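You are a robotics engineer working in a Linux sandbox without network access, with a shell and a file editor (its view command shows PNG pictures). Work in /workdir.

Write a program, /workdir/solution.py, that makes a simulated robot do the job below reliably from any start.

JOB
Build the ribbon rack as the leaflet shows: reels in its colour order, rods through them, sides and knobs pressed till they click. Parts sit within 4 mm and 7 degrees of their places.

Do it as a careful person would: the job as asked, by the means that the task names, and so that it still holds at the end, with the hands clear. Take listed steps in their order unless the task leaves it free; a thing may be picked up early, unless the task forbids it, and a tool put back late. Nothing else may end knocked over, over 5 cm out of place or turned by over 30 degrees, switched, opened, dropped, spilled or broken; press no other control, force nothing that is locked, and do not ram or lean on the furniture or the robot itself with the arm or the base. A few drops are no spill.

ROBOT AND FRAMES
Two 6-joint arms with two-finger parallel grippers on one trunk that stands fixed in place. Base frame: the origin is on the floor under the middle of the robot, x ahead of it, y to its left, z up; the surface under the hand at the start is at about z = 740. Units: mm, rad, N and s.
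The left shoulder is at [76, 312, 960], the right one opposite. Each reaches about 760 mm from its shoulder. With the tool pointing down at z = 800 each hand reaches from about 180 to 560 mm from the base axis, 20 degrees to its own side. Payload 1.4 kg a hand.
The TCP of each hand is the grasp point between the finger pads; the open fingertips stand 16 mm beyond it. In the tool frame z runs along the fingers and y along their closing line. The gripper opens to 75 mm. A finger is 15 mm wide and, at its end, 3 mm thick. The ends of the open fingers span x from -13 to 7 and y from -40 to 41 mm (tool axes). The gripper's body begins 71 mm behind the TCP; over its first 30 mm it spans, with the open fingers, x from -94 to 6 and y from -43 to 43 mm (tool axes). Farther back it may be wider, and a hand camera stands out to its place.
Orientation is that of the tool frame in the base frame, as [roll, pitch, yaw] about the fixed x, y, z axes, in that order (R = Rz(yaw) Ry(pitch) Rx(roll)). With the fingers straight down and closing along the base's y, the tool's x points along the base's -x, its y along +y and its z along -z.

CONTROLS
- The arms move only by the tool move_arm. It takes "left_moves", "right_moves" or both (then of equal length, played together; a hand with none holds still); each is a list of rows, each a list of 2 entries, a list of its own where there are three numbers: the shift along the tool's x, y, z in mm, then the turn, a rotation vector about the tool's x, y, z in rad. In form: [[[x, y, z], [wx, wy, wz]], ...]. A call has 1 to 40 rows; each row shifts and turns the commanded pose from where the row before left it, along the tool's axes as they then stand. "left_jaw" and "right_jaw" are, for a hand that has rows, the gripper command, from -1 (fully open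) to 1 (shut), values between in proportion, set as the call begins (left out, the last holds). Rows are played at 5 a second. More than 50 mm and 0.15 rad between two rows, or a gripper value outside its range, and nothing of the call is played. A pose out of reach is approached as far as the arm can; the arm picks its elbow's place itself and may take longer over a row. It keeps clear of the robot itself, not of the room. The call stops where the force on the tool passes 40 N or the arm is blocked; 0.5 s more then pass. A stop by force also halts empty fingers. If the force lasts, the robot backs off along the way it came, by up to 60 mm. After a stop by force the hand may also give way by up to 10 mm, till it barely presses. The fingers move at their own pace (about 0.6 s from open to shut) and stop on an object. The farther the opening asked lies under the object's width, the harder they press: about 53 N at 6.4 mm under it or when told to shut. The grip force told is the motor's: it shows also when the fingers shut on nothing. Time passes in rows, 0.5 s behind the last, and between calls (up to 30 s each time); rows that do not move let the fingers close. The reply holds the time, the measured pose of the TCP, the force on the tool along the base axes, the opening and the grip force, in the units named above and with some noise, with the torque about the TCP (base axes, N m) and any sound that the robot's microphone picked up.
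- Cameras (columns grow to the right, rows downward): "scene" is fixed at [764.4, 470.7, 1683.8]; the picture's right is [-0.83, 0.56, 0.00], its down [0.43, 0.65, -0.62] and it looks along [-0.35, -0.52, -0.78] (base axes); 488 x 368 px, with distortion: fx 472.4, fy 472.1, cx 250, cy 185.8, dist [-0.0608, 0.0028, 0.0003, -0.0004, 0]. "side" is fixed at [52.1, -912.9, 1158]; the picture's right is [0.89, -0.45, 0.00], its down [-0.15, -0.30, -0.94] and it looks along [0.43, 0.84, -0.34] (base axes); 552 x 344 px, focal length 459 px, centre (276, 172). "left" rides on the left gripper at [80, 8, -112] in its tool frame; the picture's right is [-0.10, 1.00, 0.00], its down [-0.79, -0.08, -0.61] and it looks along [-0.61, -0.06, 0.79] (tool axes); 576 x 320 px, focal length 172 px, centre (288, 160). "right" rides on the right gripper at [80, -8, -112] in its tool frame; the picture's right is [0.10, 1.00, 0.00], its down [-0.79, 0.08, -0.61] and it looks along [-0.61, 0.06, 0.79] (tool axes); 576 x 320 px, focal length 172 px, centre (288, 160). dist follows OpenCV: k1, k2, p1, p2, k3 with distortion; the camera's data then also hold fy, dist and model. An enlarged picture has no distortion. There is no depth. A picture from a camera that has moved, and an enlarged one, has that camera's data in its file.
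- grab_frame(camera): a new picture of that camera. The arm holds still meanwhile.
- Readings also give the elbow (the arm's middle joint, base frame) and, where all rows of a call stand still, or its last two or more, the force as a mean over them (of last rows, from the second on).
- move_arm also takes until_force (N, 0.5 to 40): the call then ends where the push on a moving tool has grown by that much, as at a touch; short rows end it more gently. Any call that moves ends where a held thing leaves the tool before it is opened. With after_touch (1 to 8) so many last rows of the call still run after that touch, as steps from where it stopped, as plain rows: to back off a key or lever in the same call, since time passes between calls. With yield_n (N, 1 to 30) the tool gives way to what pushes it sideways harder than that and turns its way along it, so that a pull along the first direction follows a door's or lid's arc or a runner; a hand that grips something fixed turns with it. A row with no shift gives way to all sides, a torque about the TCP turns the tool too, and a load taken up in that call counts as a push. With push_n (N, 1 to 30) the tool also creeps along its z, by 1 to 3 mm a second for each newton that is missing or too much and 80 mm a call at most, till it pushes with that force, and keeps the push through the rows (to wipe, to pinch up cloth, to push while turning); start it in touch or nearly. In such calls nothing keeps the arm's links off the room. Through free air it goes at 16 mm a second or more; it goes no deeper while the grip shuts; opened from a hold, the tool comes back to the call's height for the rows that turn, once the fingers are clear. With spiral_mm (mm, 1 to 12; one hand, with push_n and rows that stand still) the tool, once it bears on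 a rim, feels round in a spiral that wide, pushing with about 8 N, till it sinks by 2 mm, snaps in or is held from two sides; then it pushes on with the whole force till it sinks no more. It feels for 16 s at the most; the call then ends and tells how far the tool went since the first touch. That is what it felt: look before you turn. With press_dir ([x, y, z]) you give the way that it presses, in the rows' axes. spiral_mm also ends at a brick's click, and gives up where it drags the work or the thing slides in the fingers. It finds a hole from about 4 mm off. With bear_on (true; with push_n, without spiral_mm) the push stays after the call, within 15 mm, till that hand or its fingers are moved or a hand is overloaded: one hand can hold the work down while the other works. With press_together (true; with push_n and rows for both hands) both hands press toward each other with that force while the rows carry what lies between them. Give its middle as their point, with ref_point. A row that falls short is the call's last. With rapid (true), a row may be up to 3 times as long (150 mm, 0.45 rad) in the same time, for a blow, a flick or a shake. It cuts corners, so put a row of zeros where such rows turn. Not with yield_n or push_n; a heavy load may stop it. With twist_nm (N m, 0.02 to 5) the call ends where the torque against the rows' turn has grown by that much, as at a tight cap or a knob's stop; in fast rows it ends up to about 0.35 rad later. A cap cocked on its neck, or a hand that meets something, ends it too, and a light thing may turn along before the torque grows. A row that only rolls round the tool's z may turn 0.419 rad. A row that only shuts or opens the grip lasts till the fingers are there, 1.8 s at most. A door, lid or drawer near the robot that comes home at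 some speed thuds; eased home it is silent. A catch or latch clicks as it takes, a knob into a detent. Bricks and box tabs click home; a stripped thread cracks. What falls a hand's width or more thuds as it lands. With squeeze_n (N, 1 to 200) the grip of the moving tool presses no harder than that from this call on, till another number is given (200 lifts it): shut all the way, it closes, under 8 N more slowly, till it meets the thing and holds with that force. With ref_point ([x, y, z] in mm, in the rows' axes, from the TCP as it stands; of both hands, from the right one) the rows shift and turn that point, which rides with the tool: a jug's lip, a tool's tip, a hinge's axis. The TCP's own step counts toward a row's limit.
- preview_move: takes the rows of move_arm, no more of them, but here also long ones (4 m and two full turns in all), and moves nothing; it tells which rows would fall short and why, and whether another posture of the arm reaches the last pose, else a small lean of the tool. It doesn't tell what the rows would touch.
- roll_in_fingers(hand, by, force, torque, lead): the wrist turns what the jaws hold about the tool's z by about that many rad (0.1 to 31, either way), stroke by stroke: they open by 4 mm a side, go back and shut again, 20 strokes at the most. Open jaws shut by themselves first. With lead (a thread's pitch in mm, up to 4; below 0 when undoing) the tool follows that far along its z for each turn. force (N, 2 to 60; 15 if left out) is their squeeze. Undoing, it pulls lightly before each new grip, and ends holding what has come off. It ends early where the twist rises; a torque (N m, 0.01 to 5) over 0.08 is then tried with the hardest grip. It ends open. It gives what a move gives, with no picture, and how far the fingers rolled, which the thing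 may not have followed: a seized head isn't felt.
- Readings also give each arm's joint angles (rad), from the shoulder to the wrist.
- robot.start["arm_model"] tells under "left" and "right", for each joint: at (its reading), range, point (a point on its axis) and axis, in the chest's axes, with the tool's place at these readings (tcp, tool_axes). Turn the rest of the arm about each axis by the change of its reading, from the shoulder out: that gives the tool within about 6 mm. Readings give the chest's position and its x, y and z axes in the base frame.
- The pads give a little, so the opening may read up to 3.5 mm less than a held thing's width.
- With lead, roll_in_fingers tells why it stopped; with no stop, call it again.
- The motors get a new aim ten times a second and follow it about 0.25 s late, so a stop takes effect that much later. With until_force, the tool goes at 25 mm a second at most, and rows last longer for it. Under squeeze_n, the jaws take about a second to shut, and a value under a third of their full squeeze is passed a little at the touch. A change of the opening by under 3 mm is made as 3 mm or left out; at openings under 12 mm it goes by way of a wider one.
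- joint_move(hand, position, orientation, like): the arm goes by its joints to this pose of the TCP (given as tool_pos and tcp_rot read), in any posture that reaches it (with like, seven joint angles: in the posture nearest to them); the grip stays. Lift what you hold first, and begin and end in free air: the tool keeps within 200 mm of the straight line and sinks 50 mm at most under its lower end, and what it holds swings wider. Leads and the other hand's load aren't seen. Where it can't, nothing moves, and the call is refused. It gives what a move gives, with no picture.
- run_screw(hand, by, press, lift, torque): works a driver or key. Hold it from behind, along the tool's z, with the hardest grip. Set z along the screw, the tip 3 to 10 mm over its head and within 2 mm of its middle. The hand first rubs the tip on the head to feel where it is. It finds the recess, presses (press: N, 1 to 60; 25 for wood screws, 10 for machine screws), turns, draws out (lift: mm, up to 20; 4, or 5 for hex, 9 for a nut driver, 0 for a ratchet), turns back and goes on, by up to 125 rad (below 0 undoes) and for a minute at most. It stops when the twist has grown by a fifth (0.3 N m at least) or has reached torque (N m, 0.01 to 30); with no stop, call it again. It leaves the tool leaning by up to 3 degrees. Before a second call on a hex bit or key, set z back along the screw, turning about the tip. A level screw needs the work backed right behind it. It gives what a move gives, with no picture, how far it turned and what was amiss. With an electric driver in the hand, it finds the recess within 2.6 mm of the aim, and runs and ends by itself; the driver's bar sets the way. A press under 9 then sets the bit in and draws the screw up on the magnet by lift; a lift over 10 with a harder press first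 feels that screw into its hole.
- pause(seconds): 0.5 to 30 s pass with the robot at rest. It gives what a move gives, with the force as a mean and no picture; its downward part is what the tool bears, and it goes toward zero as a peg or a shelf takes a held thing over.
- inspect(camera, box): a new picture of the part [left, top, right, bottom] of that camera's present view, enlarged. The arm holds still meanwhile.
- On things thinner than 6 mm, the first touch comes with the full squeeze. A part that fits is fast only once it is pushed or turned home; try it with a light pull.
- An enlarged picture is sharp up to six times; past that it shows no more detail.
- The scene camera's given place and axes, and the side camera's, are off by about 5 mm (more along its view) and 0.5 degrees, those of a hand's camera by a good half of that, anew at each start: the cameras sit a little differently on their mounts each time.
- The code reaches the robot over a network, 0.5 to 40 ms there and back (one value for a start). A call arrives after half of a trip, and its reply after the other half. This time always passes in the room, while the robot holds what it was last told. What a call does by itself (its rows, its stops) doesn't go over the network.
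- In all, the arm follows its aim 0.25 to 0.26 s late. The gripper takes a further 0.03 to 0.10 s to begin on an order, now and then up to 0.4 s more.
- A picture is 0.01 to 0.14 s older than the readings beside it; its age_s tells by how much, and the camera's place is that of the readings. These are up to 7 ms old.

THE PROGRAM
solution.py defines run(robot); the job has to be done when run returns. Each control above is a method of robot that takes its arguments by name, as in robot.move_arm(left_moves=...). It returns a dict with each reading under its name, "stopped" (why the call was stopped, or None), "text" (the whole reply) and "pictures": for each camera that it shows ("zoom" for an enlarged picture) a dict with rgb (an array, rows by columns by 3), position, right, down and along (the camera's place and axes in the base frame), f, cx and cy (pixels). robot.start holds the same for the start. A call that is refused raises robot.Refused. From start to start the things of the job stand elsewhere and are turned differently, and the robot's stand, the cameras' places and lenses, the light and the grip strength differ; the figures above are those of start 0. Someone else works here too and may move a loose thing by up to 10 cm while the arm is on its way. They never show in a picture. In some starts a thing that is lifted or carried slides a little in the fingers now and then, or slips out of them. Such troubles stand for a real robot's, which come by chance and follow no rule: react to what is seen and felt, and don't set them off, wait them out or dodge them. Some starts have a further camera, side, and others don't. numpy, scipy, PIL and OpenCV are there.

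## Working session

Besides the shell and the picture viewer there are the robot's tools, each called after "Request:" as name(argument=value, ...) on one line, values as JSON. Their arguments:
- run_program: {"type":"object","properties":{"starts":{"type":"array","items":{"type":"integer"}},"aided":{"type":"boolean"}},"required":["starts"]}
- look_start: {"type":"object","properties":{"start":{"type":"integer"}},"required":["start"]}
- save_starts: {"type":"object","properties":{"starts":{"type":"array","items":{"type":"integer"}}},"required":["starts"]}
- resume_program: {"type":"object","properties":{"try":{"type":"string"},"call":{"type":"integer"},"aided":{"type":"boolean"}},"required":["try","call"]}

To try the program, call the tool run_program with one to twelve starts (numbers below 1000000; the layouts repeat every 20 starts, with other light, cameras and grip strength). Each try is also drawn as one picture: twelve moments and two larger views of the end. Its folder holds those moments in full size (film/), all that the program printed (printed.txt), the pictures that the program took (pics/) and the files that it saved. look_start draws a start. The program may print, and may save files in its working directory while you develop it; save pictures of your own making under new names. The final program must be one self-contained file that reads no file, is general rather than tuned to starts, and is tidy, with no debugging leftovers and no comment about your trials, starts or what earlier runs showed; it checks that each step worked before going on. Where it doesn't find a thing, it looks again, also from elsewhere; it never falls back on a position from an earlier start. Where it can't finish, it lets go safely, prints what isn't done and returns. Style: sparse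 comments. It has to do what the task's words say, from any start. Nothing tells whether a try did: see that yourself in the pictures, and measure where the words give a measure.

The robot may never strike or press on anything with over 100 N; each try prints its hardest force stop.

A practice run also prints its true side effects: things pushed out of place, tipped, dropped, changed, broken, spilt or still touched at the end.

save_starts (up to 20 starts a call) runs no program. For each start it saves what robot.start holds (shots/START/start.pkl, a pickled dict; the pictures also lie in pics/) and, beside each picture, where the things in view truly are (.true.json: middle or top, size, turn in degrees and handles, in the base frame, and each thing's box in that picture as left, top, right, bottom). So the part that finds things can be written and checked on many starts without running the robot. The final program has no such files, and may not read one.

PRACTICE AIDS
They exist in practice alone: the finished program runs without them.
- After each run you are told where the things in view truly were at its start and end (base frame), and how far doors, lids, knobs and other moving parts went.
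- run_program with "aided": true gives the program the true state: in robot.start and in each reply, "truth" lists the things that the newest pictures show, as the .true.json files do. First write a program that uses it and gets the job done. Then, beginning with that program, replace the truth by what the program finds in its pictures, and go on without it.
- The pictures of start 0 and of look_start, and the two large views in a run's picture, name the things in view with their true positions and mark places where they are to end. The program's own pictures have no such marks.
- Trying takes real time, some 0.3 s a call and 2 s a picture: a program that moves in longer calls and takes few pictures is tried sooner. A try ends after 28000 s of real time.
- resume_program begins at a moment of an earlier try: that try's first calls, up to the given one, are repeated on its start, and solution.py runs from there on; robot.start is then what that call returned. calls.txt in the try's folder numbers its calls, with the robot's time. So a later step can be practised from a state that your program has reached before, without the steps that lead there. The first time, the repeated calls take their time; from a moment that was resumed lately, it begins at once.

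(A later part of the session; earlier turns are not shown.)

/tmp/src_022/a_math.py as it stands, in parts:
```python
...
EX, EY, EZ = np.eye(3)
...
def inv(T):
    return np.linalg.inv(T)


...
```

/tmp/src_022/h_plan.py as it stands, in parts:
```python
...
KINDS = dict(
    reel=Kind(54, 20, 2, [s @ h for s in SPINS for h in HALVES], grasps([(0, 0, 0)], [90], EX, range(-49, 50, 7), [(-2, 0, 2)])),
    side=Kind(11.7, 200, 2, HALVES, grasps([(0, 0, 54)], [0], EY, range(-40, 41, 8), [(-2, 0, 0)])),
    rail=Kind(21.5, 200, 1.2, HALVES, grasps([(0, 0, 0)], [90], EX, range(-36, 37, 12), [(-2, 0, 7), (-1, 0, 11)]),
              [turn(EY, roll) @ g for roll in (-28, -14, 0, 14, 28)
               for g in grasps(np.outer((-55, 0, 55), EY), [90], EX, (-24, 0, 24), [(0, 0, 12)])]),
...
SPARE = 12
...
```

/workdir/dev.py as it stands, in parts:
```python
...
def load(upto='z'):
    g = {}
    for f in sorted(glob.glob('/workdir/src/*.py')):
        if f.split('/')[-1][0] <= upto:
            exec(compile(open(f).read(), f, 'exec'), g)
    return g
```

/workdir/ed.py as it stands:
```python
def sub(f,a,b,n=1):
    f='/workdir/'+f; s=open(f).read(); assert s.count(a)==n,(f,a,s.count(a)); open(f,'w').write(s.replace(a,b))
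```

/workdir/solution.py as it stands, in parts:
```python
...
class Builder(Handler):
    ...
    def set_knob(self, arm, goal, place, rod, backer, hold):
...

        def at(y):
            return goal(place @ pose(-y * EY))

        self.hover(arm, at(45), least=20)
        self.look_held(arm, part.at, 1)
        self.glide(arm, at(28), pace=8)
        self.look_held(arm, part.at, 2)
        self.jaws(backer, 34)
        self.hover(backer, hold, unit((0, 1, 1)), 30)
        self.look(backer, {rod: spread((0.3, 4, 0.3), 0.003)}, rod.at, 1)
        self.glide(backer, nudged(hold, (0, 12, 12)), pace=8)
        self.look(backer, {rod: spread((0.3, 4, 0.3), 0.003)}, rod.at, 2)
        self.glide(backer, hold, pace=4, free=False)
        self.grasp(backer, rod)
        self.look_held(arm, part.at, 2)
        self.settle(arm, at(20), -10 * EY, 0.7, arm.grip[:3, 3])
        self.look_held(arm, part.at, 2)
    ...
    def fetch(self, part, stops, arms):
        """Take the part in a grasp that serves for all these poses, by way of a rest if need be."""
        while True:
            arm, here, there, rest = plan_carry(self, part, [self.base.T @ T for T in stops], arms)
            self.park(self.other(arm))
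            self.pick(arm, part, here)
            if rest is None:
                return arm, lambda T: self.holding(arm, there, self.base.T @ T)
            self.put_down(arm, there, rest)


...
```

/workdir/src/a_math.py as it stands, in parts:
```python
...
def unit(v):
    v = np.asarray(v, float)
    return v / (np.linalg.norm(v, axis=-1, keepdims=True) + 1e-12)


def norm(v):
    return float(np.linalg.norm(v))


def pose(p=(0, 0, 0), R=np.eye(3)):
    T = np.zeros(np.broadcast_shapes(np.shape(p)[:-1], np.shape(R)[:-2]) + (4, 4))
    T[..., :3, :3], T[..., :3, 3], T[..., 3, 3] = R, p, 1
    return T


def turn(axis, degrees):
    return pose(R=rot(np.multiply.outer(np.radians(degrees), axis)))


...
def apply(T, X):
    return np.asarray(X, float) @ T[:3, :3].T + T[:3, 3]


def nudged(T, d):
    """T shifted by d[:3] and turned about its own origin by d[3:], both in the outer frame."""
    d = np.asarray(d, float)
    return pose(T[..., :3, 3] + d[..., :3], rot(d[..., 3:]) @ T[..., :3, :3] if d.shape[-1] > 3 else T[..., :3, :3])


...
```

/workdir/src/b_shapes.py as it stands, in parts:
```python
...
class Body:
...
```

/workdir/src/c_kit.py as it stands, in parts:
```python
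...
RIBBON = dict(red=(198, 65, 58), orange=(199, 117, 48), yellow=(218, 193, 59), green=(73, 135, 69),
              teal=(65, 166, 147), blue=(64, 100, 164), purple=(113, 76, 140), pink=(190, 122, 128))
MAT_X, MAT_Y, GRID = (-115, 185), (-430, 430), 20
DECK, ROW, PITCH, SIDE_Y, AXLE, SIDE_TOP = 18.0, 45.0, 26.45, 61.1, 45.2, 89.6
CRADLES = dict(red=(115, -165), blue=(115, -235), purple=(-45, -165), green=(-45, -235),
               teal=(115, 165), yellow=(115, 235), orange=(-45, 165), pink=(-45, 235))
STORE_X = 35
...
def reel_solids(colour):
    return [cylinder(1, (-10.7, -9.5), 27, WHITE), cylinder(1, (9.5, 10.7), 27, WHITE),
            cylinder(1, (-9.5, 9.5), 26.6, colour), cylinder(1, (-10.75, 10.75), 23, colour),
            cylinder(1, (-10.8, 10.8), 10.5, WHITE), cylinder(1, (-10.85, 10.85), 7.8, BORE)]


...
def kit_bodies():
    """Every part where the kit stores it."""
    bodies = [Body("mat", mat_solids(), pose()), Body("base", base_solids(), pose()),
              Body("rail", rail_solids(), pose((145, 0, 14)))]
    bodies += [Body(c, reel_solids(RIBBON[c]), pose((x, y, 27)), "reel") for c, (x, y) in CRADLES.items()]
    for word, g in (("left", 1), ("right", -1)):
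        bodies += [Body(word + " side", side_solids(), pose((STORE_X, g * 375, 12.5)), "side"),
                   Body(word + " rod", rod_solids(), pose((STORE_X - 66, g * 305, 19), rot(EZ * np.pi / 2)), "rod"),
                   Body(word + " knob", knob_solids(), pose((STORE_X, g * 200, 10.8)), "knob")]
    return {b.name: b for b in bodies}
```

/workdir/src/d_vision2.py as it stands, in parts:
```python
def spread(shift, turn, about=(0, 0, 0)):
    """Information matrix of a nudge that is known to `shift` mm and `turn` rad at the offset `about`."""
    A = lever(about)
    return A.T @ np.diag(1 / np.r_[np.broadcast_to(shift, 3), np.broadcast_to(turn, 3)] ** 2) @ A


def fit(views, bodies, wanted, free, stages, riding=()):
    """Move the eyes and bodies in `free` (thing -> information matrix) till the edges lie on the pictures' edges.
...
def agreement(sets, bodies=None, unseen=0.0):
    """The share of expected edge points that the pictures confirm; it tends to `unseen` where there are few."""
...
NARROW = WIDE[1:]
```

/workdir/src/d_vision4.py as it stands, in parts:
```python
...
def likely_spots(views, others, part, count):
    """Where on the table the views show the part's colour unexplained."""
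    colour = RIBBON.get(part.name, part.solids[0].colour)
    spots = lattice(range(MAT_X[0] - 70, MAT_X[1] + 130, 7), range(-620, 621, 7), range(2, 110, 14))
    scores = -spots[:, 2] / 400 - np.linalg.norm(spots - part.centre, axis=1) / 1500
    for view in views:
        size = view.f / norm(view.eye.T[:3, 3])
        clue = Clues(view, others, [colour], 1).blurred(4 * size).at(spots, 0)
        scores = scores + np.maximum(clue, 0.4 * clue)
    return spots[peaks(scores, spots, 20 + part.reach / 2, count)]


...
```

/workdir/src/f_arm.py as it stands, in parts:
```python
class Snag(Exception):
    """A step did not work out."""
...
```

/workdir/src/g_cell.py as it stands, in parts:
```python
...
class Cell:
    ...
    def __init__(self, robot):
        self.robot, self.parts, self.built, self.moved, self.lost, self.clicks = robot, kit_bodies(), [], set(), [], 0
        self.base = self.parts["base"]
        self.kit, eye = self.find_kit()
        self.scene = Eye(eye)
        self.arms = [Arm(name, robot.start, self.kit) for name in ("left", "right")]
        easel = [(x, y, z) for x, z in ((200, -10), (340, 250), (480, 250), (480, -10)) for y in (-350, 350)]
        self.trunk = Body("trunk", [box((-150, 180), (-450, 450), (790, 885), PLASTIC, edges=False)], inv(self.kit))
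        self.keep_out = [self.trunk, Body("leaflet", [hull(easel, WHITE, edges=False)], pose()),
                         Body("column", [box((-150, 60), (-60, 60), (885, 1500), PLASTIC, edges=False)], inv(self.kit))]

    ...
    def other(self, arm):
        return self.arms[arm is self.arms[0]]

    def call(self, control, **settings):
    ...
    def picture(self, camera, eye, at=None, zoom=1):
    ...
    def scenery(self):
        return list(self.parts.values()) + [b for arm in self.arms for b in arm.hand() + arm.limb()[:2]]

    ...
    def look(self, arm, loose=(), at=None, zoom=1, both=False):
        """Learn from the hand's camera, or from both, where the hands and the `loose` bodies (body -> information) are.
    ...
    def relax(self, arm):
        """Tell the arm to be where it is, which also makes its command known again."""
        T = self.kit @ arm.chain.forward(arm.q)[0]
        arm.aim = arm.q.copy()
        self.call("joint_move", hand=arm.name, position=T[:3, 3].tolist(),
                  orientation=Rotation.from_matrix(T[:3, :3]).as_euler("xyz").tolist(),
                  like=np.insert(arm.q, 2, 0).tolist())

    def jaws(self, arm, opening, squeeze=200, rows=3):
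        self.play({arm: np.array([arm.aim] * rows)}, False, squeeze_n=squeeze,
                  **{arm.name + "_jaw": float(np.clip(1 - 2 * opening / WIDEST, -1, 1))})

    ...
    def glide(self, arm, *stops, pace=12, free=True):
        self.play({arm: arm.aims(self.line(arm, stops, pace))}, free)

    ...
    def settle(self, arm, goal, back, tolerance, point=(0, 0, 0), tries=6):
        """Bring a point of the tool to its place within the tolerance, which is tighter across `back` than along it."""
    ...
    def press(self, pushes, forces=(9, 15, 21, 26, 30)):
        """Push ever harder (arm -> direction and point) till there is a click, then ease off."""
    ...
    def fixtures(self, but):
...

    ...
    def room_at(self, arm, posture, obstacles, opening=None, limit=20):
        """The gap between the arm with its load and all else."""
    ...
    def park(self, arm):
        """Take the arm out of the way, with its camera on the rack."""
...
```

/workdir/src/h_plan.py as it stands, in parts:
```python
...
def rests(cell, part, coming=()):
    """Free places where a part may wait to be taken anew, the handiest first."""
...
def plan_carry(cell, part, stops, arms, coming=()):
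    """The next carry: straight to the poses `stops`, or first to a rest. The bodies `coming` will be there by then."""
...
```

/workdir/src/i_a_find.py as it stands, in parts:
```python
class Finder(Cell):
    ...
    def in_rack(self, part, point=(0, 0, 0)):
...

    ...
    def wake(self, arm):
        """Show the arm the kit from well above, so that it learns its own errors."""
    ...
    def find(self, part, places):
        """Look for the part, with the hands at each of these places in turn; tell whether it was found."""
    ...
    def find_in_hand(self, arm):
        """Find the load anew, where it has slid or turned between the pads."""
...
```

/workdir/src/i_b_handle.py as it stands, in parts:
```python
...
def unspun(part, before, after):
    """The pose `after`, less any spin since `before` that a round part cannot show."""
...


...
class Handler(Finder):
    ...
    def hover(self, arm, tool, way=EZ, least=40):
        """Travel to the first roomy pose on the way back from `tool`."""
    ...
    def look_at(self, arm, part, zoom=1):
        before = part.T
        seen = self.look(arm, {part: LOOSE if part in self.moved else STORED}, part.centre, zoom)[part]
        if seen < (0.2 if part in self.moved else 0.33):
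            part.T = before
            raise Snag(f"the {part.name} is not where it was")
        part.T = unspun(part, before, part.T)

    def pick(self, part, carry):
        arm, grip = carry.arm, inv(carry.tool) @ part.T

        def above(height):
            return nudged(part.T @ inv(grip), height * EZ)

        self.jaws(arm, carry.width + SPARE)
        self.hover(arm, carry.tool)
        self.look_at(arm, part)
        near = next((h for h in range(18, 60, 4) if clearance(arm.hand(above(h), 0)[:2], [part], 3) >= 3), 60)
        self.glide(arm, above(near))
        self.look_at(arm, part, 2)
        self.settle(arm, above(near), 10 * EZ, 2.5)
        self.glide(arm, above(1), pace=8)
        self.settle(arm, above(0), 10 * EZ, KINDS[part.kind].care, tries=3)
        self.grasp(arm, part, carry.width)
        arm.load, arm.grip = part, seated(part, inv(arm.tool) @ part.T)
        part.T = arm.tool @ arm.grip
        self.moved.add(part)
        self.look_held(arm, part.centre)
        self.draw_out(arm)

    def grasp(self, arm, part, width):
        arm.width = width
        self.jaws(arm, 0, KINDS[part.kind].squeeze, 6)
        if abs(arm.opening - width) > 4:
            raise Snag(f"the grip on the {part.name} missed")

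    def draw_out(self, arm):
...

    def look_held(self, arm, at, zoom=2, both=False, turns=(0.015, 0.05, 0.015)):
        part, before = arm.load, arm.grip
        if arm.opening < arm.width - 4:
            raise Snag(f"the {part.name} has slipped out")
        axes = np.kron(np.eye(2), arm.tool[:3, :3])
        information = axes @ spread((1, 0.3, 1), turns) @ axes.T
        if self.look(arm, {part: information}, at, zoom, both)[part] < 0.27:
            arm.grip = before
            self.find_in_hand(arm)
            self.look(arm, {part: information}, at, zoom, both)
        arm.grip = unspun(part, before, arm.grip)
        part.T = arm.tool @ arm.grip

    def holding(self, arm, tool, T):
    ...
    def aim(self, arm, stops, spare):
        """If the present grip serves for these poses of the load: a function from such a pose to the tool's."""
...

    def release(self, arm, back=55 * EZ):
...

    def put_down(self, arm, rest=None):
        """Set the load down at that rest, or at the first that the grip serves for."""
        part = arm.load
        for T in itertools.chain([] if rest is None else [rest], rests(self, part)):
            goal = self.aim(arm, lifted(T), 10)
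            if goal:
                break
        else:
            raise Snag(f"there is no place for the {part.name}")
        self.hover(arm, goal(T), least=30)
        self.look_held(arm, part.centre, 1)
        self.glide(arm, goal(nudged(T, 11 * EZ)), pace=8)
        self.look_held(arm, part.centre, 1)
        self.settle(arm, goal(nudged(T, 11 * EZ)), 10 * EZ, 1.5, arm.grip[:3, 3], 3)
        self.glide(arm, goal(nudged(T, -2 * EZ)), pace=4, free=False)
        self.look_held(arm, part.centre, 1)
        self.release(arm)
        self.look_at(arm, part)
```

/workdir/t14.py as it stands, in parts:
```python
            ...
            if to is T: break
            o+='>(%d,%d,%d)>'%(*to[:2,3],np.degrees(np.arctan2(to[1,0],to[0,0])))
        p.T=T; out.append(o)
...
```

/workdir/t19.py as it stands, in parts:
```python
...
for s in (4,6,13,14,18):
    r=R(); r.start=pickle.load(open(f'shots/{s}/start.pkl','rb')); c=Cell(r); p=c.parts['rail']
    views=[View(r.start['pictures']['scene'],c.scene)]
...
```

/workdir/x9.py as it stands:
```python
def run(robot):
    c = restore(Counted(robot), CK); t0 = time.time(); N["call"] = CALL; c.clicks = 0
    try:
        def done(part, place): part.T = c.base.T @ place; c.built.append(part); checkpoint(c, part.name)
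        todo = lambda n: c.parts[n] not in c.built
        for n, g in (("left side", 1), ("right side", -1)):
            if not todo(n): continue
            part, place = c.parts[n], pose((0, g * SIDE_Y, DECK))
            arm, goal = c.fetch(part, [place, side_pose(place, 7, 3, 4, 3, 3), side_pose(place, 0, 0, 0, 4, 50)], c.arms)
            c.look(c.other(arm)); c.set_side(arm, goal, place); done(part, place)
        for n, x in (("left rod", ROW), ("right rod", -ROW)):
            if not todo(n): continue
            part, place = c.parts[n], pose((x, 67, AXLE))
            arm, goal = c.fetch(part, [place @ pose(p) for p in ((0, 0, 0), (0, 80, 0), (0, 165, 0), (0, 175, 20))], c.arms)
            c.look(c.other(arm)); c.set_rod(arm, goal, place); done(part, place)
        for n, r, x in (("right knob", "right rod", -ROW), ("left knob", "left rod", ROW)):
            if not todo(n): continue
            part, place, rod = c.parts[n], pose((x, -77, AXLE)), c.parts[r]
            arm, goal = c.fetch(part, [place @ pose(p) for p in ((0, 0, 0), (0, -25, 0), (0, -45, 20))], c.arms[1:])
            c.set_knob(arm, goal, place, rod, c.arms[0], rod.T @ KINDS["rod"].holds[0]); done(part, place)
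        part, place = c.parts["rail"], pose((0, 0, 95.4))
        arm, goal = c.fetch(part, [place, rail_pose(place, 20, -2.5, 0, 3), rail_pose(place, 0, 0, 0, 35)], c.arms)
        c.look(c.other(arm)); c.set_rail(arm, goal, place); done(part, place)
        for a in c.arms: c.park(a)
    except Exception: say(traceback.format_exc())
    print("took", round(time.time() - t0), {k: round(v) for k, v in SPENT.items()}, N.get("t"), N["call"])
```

View /workdir/runs/022_start0/film.png

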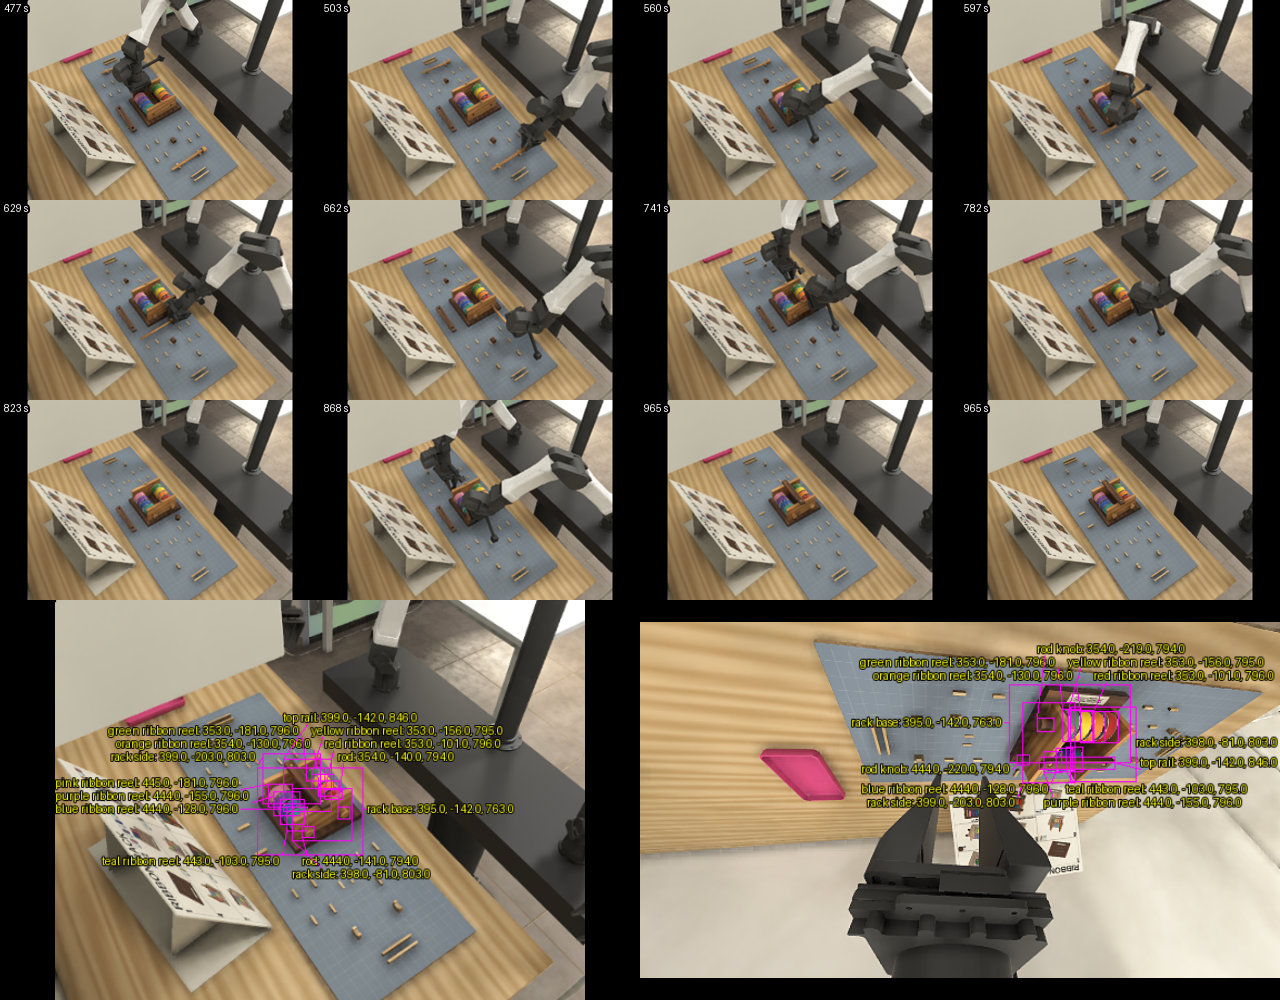

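```bash
cd /workdir && cat > src/j_rack.py <<'E'
STIR = np.array([(0, 0), (0, 1), (1, 0), (-1, 0), (0, -1), (1, 1.5), (-1, 1.5), (1.5, -1.5), (-1.5, -1.5), (0, 2.5), (0, -2.5)])


def reel_pose(place, lean, y, z):
    """A reel that leans by so many degrees, the foot of its low flange `y` from the pocket's wall and `z` over the floor."""
    return place @ pose((0, y - 11.7, z - 27)) @ turn(EX, lean) @ pose((0, 10.7, 27))


def side_pose(place, tip, lean, x, y, z):
    """A side that is tipped and leans inward, the low corner of its tenon that far from the slot's inner corner."""
    out = np.sign(place[1, 3])
    return place @ pose((x - 40.6, out * (y - 6.3), z)) @ turn(EY, -tip) @ turn(EX, out * lean) @ pose((40, out * 5.85, 12.3))


def rail_pose(place, roll, x, y, z):
    """The rail rolled about its underside, which is that far from the pegs' tops."""
    return place @ pose((x, y, z + 4.6)) @ turn(EY, -roll) @ pose(5.75 * EZ)


def way_in(part, place):
    """Poses on the base that one grip must serve for, from the place outwards."""
    if part.kind == "reel":
        return [place, reel_pose(place, 14, 2, 8), reel_pose(place, 14, -9, 54)]
    if part.kind == "side":
        return [place, side_pose(place, 7, 3, 4, 3, 3), side_pose(place, 0, 0, 0, 4, 50)]
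    if part.kind == "rail":
        return [place, rail_pose(place, 20, -2.5, 0, 3), rail_pose(place, 0, 0, 0, 35)]
    way = ((0, 80, 0), (0, 165, 0), (0, 175, 20)) if part.kind == "rod" else ((0, -25, 0), (0, -45, 20))
    return [place, *place @ pose(way)]


class Builder(Handler):
    """Putting each kind of part into the rack. Places are poses on the base."""

    def fetch(self, part, place):
        """Take the part in a grip that serves for its way in, by way of a rest if need be.

        Returns the arm, and a function from the part's pose on the base to the tool's pose.
        """
        arms = self.arms[1:] if part.kind == "knob" else self.arms
        for _ in range(4):
            if all(arm.load is not part for arm in self.arms):
                self.carry = plan_carry(self, part, self.base.T @ way_in(part, place), arms)
                self.pick(part, self.carry)
            arm, rest = self.carry.arm, self.carry.rest
            goal = rest is None and self.aim(arm, self.base.T @ way_in(part, place), 8)
            if goal:
                if part.kind != "reel":
                    self.look(self.other(arm))
                return arm, lambda T: goal(self.base.T @ T)
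            self.put_down(arm, rest)
        raise Snag(f"the {part.name} cannot be taken the right way")

    def check_rack(self, seen):
        if seen[self.base] < 0.25:
            self.suspects.add(self.base)
            raise Snag("the rack is not where it was")

    def sits(self, part, place):
        T = inv(place) @ inv(self.base.T) @ part.T
        square = abs(T[1, 1]) if KINDS[part.kind].round else np.abs(np.diag(T)).min()
        return norm(T[:3, 3]) < 3 and square > np.cos(np.radians(5))

    def count_in(self, part, place):
        part.T = self.base.T @ place
        self.built.append(part)

    def let_sit(self, arm, place):
        """Let go of a part that only rests in its place, and see that it does."""
        part = arm.load
        self.release(arm)
        self.look_at(arm, part)
        if not self.sits(part, place):
            raise Snag(f"the {part.name} does not sit in its place")
        self.count_in(part, place)

    def let_stay(self, arm, place, back):
        part, arm.load = arm.load, None
        self.count_in(part, place)
        self.release(arm, back)

    def set_reel(self, arm, goal, place):
        """Dip one flange into the pocket, slide it up to the wall and stand the reel up."""
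        part, up = arm.load, place[:3, :3] @ unit((0, -0.25, 1))

        def at(*how):
            return goal(reel_pose(place, *how))

        self.hover(arm, at(14, 1, 15), up, 30)
        self.check_rack(self.look_held(arm, part.at, 1))
        self.glide(arm, at(14, 2, 15), pace=8)
        self.look_held(arm, part.at - 10 * EZ)
        self.settle(arm, at(14, 2, 15), 10 * up, 1.8, arm.grip[:3, 3])
        self.glide(arm, at(14, 4.5, 4.5), at(14, -1.5, 4), at(7, -1, 1.5), at(0, 0, 0), pace=3, free=False)
        self.look_held(arm, part.at - 10 * EZ)
        if part.at[2] > AXLE + 5.5:
            raise Snag(f"the {part.name} does not go in")
        self.let_sit(arm, place)

    def set_side(self, arm, goal, place):
        """Slide one corner of the tenon along the pockets' wall into the slot and up to its end, level it and press."""
        part = arm.load

        def at(*how):
            return goal(side_pose(place, *how))

        def corners():
            self.check_rack(self.look_held(arm, apply(self.base.T @ place, 35 * EZ), 1, True))
            return np.array(sorted(self.in_rack(part, [(-40, 0, -12.3), (40, 0, -12.3)]).tolist())) - place[:3, 3]

        self.hover(arm, at(0, 0, 0, 6, 0))
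        corners()
        self.glide(arm, at(7, 2.5, 4, 4, 10), pace=8)
        corners()
        for push in (5, 7, 3, 9):
            self.glide(arm, at(7, 2.5, 4, 3, 4), at(7, 2.5, 4, -push, 4), pace=3, free=False)
            corners()
            self.glide(arm, at(7, 2.5, 4, -push, 2), at(7, 2.5, 4, -push / 2, -6), pace=2.5, free=False)
            if corners()[0, 2] < -1.5:
                break
            self.glide(arm, at(7, 2.5, 4, 1, 4), pace=4, free=False)
        else:
            raise Snag(f"the {part.name} does not find its slot")
        self.clicks = 0
        self.glide(arm, at(7, 0.5, 3, 0.4, -6), at(7, 0.5, -4, 0.4, -6), pace=2.5, free=False)
        corners()
        self.glide(arm, at(0, 0, -2, 0.4, -7), at(0, 0, 0.6, 0.4, -12.3), pace=3, free=False)
        if corners()[:, 2].max() > -3:
            raise Snag(f"the {part.name} does not go into its slot")
        for _ in range(3):
            if self.press({arm: (-EZ, apply(self.base.T @ place, 50 * EZ))}):
                return self.let_stay(arm, place, 55 * EZ)
            corners()
            self.glide(arm, at(0, 0, 0.6, 0.4, -12.3), pace=3, free=False)
        raise Snag(f"the {part.name} does not click")

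    def set_rod(self, arm, goal, place):
        """Feed the rod in by steps too short to shove the rack, and stir its tip where it catches."""
        part, tip = arm.load, (0, -148, 0)

        def at(y, aside=(0, 0)):
            return goal(place @ pose((aside[0], y, aside[1])))

        def left_to_go(zoom, **how):
            self.look_held(arm, apply(self.base.T, place[:3, 3]), zoom, True, **how)
            return self.in_rack(part)[1] - place[1, 3]

        self.hover(arm, at(175), least=20)
        self.check_rack(self.look_held(arm, apply(self.base.T, place[:3, 3]), 1, True))
        self.glide(arm, at(162, (0, 1)), pace=8)
        for aside in STIR[:7] * 1.5 + (0, 1):
            left_to_go(4)
            self.settle(arm, at(153, aside), 8 * EY, 0.9, apply(arm.grip, tip), 3)
            left_to_go(4)
            self.glide(arm, at(151, aside), at(141, aside), pace=3, free=False)
            y = left_to_go(4)
            if y < 145.5:
                break
            self.glide(arm, at(158, aside), pace=5, free=False)
        else:
            raise Snag(f"the {part.name} does not find its hole")
        stalls = 0
        while y > 1.2:
            step = 9 if stalls or 20 < y < 34 else min(24, y - 30) if y > 34 else 20
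            stir = [at(y + 1, STIR[stalls])] if stalls else []
            self.glide(arm, *stir, at(max(y - step, -3), STIR[stalls]), pace=5, free=False)
            y, before = left_to_go(2, turns=0.002), y
            stalls = stalls + 1 if before - y < min(step, before) / 2 else 0
            if stalls == len(STIR) or stalls > 1 and y < 3:
                break
        if y > 3:
            raise Snag(f"the {part.name} sticks")
        self.let_stay(arm, place, (0, 40, 25))

    def set_knob(self, arm, goal, place):
        """Push the knob onto the rod's end while the other hand holds the rod's head."""
        part, backer = arm.load, self.other(arm)
        head = pose((place[0, 3], HEAD_Y, AXLE))

        def at(y):
            return goal(place @ pose(-y * EY))

        def hold(back):
            return nudged(self.base.T @ head @ KINDS["rod"].holds[0], (0, back, back))

        self.hover(arm, at(45), least=20)
        self.check_rack(self.look_held(arm, part.at, 1))
        self.glide(arm, at(28), pace=8)
        self.look_held(arm, part.at)
        self.jaws(backer, 34)
        self.hover(backer, hold(0), unit((0, 1, 1)), 30)
        self.look(backer)
        self.glide(backer, hold(12), pace=8)
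        self.look(backer, at=apply(self.base.T, head[:3, 3]), zoom=2)
        self.glide(backer, hold(0), pace=4, free=False)
        self.grasp(backer, "rod", 21.8)
        self.look_held(arm, part.at)
        self.clicks = 0
        for _ in range(4):
            self.settle(arm, at(20), -10 * EY, 0.7, arm.grip[:3, 3])
            self.look_held(arm, part.at)
            for y in (10, 0):
                self.glide(arm, at(y), pace=3, free=False)
                self.look_held(arm, part.at)
            way = self.base.T[:3, 1]
            if self.press({arm: (way, part.at), backer: (-way, apply(self.base.T, head[:3, 3]))}):
                self.let_stay(arm, place, (0, -40, 25))
                return self.release(backer, (0, 40, 25))
            self.glide(arm, at(24), pace=4, free=False)
            self.look_held(arm, part.at)
        raise Snag(f"the {part.name} does not click")

    def set_rail(self, arm, goal, place):
        """Lower the rail rolled, draw it across till its holes catch the pegs, and roll it level."""
        part = arm.load

        def at(*how):
            return goal(rail_pose(place, *how))

        def see():
            return self.look_held(arm, apply(self.base.T, place[:3, 3]), 1, True)

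        self.hover(arm, at(0, 0, 0, 0), least=30)
        self.check_rack(see())
        self.glide(arm, at(20, -2.5, 0, 8), pace=8)
        see()
        self.settle(arm, at(20, -2.5, 0, 8), 10 * EZ, 0.8, arm.grip[:3, 3])
        self.glide(arm, at(20, -2.5, 0, -2), pace=3, free=False)
        see()
        self.glide(arm, at(20, 3, 0, -4), at(0, 1, 0, -6), pace=2.5, free=False)
        see()
        self.glide(arm, at(0, 0, 0, -11), pace=3, free=False)
        see()
        if self.in_rack(part, np.outer((-SIDE_Y, SIDE_Y), EY))[:, 2].max() > place[2, 3] + 5:
            raise Snag(f"the {part.name} does not go onto its pegs")
        self.let_sit(arm, place)
E
cat > src/k_job.py <<'E'
VANTAGES = (None, 300, 110)


def leaflet():
    """The parts in the leaflet's order, with their places on the base."""
    back, front = ("teal", "blue", "purple", "pink"), ("red", "orange", "yellow", "green")
    steps = [(f"{c} reel", pose((ROW, (k - 1.5) * PITCH, AXLE)) @ turn(EZ, 180)) for k, c in enumerate(back[::-1])]
    steps += [(f"{c} reel", pose((-ROW, (1.5 - k) * PITCH, AXLE))) for k, c in enumerate(front)]
    steps += [("left side", pose((0, SIDE_Y, DECK))), ("right side", pose((0, -SIDE_Y, DECK))),
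              ("left rod", pose((ROW, HEAD_Y, AXLE))), ("right rod", pose((-ROW, HEAD_Y, AXLE))),
              ("right knob", pose((-ROW, KNOB_Y, AXLE))), ("left knob", pose((ROW, KNOB_Y, AXLE))), ("rail", pose((0, 0, RAIL_Z)))]
    return dict(steps)


class Job(Builder):
    def __init__(self, robot):
        super().__init__(robot)
        self.places = {self.parts[name]: place for name, place in leaflet().items()}
        self.shares, self.carry = {}, None

    def missing(self):
        """The loose parts that the scene camera shows much less well in their places than it did."""
        view = self.picture("scene", self.scene)
        sets, _ = fit([view], self.scenery(), list(self.parts.values()), {self.scene: spread(0.5, 0.001)}, NARROW)
        held = [arm.load for arm in self.arms] + self.built + self.lost
        shares = {part: agreement(sets, [part], 0.6) for part in [self.base, *self.places] if part not in held}
        return {part: share for part, share in shares.items() if share < min(0.35, self.shares.get(part, 1) - 0.15)}

    def survey(self):
        """Find anew whatever has been dropped or moved."""
        if not (self.lost or self.suspects or self.missing()):
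            return
        for arm in self.arms:
            self.park(arm)
        missing = self.missing()
        for part in [self.base, *self.places]:
            if part in self.lost or part in self.suspects or part in missing:
                before = part.T
                if not self.find(part, VANTAGES):
                    raise Snag(f"the {part.name} is not to be found")
                self.lost = [p for p in self.lost if p is not part]
                self.suspects.discard(part)
                self.shares[part] = missing.get(part, 1) if norm(part.at - before[:3, 3]) < 3 else 1

    def recover(self):
        """Bring both hands clear after a snag."""
        self.call("pause", seconds=1)
        for arm in self.arms:
            self.relax(arm)
            if arm.load and arm.opening < arm.width - 4:
                self.lost.append(arm.load)
                arm.load = None
        for arm in sorted(self.arms, key=lambda a: not a.load):
            if self.room_at(arm, arm.posture, self.fixtures(arm.load), limit=12) < 12:
                self.draw_out(arm) if arm.load else self.release(arm)

    def bring_near(self):
        """Move the rail to where it can be taken, if the rack will be in the way of that."""
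        rail, coming = self.parts["rail"], []
        for part, place in self.places.items():
            if part is not rail:
                coming.append(copy.copy(part))
                coming[-1].T = self.base.T @ place
        if all(arm.load is not rail for arm in self.arms):
            self.carry = plan_carry(self, rail, self.base.T @ way_in(rail, self.places[rail]), self.arms, coming)
            if self.carry.rest is None:
                return
            self.pick(rail, self.carry)
        self.put_down(self.carry.arm, self.carry.rest, coming)

    def install(self, part):
        place = self.places[part]
        self.survey()
        if part.kind in ("reel", "rail") and self.sits(part, place) and all(arm.load is not part for arm in self.arms):
            return self.count_in(part, place)
        getattr(self, "set_" + part.kind)(*self.fetch(part, place), place)

    def persist(self, step, done=lambda: False, tries=7):
        for n in range(tries):
            try:
                if n:
                    self.recover()
                return done() or step()
            except Snag:
                if n == tries - 1:
                    raise

    def work(self):
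        self.persist(self.stand_by)
        for arm in self.arms:
            self.persist(lambda: self.wake(arm), tries=3)
        self.persist(lambda: self.survey() or self.bring_near())
        for part in self.places:
            self.persist(lambda: self.install(part), lambda: part in self.built)

    def stand_by(self):
        for arm in self.arms:
            self.relax(arm)
        for arm in self.arms:
            self.park(arm)

    def wind_up(self):
        """Put down what is held and take the hands clear."""
        for arm in self.arms:
            if arm.load:
                self.put_down(arm)
        for arm in self.arms:
            self.park(arm)


def run(robot):
    try:
        job = Job(robot)
    except Snag as snag:
        print(f"Nothing is done: {snag}.")
        return
    try:
        job.work()
    except Snag as snag:
        print(f"Gave up: {snag}.")
    try:
        job.persist(job.wind_up, tries=3)
    except Snag as snag:
        print(f"The hands may not be clear: {snag}.")
    left = [part.name for part in job.places if part not in job.built]
    print("Not in the rack: " + ", ".join(left) + "." if left else "The rack is built.")
E
python3 - <<'E'
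import sys; sys.path.insert(0,'/workdir')
from ed import sub
sub('src/c_kit.py','''DECK, ROW, PITCH, SIDE_Y, AXLE, SIDE_TOP = 18.0, 45.0, 26.45, 61.1, 45.2, 89.6
''','''DECK, ROW, PITCH, SIDE_Y, AXLE, SIDE_TOP = 18.0, 45.0, 26.45, 61.1, 45.2, 89.6
HEAD_Y, KNOB_Y, RAIL_Z = 67.0, -77.0, 95.4
''')
sub('src/c_kit.py','''Body(c, reel_solids(RIBBON[c])''','''Body(c + " reel", reel_solids(RIBBON[c])''')
sub('src/d_vision4.py','''RIBBON.get(part.name, part.solids[0].colour)''','''part.solids[2 if part.kind == "reel" else 0].colour''')
sub('src/g_cell.py','''        self.robot, self.parts, self.built, self.moved, self.lost, self.clicks = robot, kit_bodies(), [], set(), [], 0
''','''        self.robot, self.parts, self.clicks = robot, kit_bodies(), 0
        self.built, self.lost, self.moved, self.suspects = [], [], set(), set()
''')
sub('src/i_b_handle.py','''            part.T = before
            raise''','''            part.T = before
            self.suspects.add(part)
            raise''')
sub('src/i_b_handle.py','''        self.jaws(arm, carry.width + SPARE)
''','''        self.park(self.other(arm))
        self.jaws(arm, carry.width + SPARE)
''')
sub('src/i_b_handle.py','self.grasp(arm, part, carry.width)','self.grasp(arm, part.kind, carry.width)')
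sub('src/i_b_handle.py','''    def grasp(self, arm, part, width):
        arm.width = width
        self.jaws(arm, 0, KINDS[part.kind].squeeze, 6)
        if abs(arm.opening - width) > 4:
            raise Snag(f"the grip on the {part.name} missed")''','''    def grasp(self, arm, kind, width):
        self.jaws(arm, 0, KINDS[kind].squeeze, 6)
        if abs(arm.opening - width) > 4:
            raise Snag(f"the grip on the {kind} missed")''')
sub('src/i_b_handle.py','''        self.jaws(arm, carry.width + SPARE)
''','''        arm.width = carry.width
        self.jaws(arm, arm.width + SPARE)
''')
sub('src/i_b_handle.py','self.grasp(arm, part.kind, carry.width)','self.grasp(arm, part.kind)')
sub('src/i_b_handle.py','def grasp(self, arm, kind, width):','def grasp(self, arm, kind):')
sub('src/i_b_handle.py','if abs(arm.opening - width) > 4:','if abs(arm.opening - arm.width) > 4:')
sub('src/j_rack.py','''        self.jaws(backer, 34)
''','''        backer.width = KINDS["rod"].widths[0]
        self.jaws(backer, backer.width + SPARE)
''')
sub('src/j_rack.py','self.grasp(backer, "rod", 21.8)','self.grasp(backer, "rod")')
sub('src/i_b_handle.py','''        if self.look(arm, {part: information}, at, zoom, both)[part] < 0.27:
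            arm.grip = before
            self.find_in_hand(arm)
            self.look(arm, {part: information}, at, zoom, both)
        arm.grip = unspun(part, before, arm.grip)
        part.T = arm.tool @ arm.grip
''','''        seen = self.look(arm, {part: information}, at, zoom, both)
        if seen[part] < 0.27:
            arm.grip = before
            self.find_in_hand(arm)
            seen = self.look(arm, {part: information}, at, zoom, both)
        arm.grip = unspun(part, before, arm.grip)
        part.T = arm.tool @ arm.grip
        return seen
''')
sub('src/i_b_handle.py','def put_down(self, arm, rest=None):','def put_down(self, arm, rest=None, coming=()):')
sub('src/i_b_handle.py','rests(self, part)):','rests(self, part, coming)):')
E
cat > t21.py <<'E'
from devlib import *
import multiprocessing as mp
np.set_printoptions(suppress=True, linewidth=200, precision=2, floatmode='fixed')
class R: pass
def one(s):
    r=R(); r.start=pickle.load(open(f'shots/{s}/start.pkl','rb')); c=Job(r); P=c.parts
    out=[]; t=time.time(); rail=P['rail']; coming=[]
    for part, place in c.places.items():
        if part is not rail:
            coming.append(copy.copy(part)); coming[-1].T = c.base.T @ place
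    def show(k): return '>(%d,%d,%d)>'%(*k.rest[:2,3],np.degrees(np.arctan2(k.rest[1,0],k.rest[0,0]))) if k.rest is not None else ''
    try:
        k=plan_carry(c,rail,c.base.T@way_in(rail,c.places[rail]),c.arms,coming); out.append('pre:%s%.0f%s'%(k.arm.name[0],k.cost,show(k)))
        if k.rest is not None: rail.T=k.rest
    except Snag: out.append('pre:NONE')
    for p,T in c.places.items():
        o=p.name.replace(' reel','').replace('left ','l').replace('right ','r')+':'
        for _ in range(3):
            try: k=plan_carry(c,p,c.base.T@way_in(p,T),c.arms[1:] if p.kind=='knob' else c.arms)
            except Snag: o+='NONE'; break
            o+=k.arm.name[0]+'%.0f'%k.cost+show(k)
            if k.rest is None: break
            p.T=k.rest
        p.T=c.base.T@T; out.append(o)
    return '%d %s %.0fs '%(s,c.kit[:2,3].round(),time.time()-t)+' '.join(out)
with mp.Pool(4) as pool:
    for o in pool.imap(one,[int(a) for a in sys.argv[1:]]): print(o,flush=True)
E
nproc; OMP_NUM_THREADS=1 OPENBLAS_NUM_THREADS=1 timeout 550 python3 t21.py 0 2 4 7 8 11 17 18
```

```text
2
0 [ 403.00 -145.00] 49s pre:r1 pink:r2 purple:r1 blue:r1 teal:l4 red:r1 orange:r2 yellow:r8 green:r1 lside:l2 rside:r1 lrod:l6 rrod:r9>(0,270,135)>l5 rknob:r9>(0,152,-90)>r5 lknob:l9>(0,191,-45)>r5 rail:r1
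2 [ 338.00 -202.00] 66s pre:r1 pink:r1 purple:r1 blue:r1 teal:r2 red:r1 orange:r1 yellow:r4 green:r1 lside:l3 rside:r1 lrod:l9>(115,356,0)>l5 rrod:r9>(34,309,135)>l5 rknob:r12>(35,152,-90)>r8 lknob:r10>(70,191,-90)>r6 rail:r1
4 [443.00 -79.00] 56s pre:r7 pink:r4 purple:r3 blue:r4 teal:l5 red:r2 orange:r4 yellow:l8>(-45,165,0)>r4 green:r2 lside:l2 rside:r1 lrod:l5 rrod:r9>(0,270,135)>l5 rknob:r6 lknob:l9>(-90,152,-45)>r5 rail:r7
7 [353.00 -94.00] 62s pre:r1 pink:r2 purple:r1 blue:r1 teal:l4 red:r1 orange:l3 yellow:l5 green:r2 lside:l1 rside:r1 lrod:l9>(150,317,0)>l5 rrod:NONE rknob:r7 lknob:l9>(35,152,-90)>r5 rail:r1
8 [ 452.00 -143.00] 82s pre:NONE pink:r3 purple:r2 blue:r5 teal:l8>(-45,235,0)>r4 red:r3 orange:r2 yellow:l7>(-45,165,0)>r2 green:r1 lside:l3 rside:r1 lrod:l5 rrod:r9>(0,270,135)>l5 rknob:r9>(-90,152,-45)>r5 lknob:l9>(-90,152,-45)>r5 rail:NONE
11 [ 343.00 -128.00] 64s pre:r1 pink:r2 purple:r1 blue:r1 teal:r3 red:r1 orange:r3 yellow:r5 green:r2 lside:l1 rside:r1 lrod:l9>(150,317,0)>l5 rrod:r11>(0,270,135)>l5 rknob:r9>(70,152,-90)>r5 lknob:r9>(70,152,-90)>r5 rail:r1
17 [ 503.00 -148.00] 70s pre:NONE pink:r4 purple:r6 blue:r10>(-45,-165,0)>r6 teal:r14>(-45,-165,0)>r8 red:r7 orange:r3 yellow:l8>(-45,165,0)>r3 green:r1 lside:l4 rside:r2 lrod:l5 rrod:r9>(-95,114,89)>l5 rknob:r9>(-90,152,-90)>r5 lknob:l9>(-90,267,0)>r5 rail:NONE
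18 [397.00 -43.00] 48s pre:r5 pink:r4 purple:r2 blue:r3 teal:l4 red:r1 orange:l2 yellow:l3 green:r3 lside:l1 rside:r1 lrod:l9>(-90,279,0)>l5 rrod:r10>(-15,114,89)>l6 rknob:r6 lknob:l9>(0,191,-90)>r5 rail:r4
```

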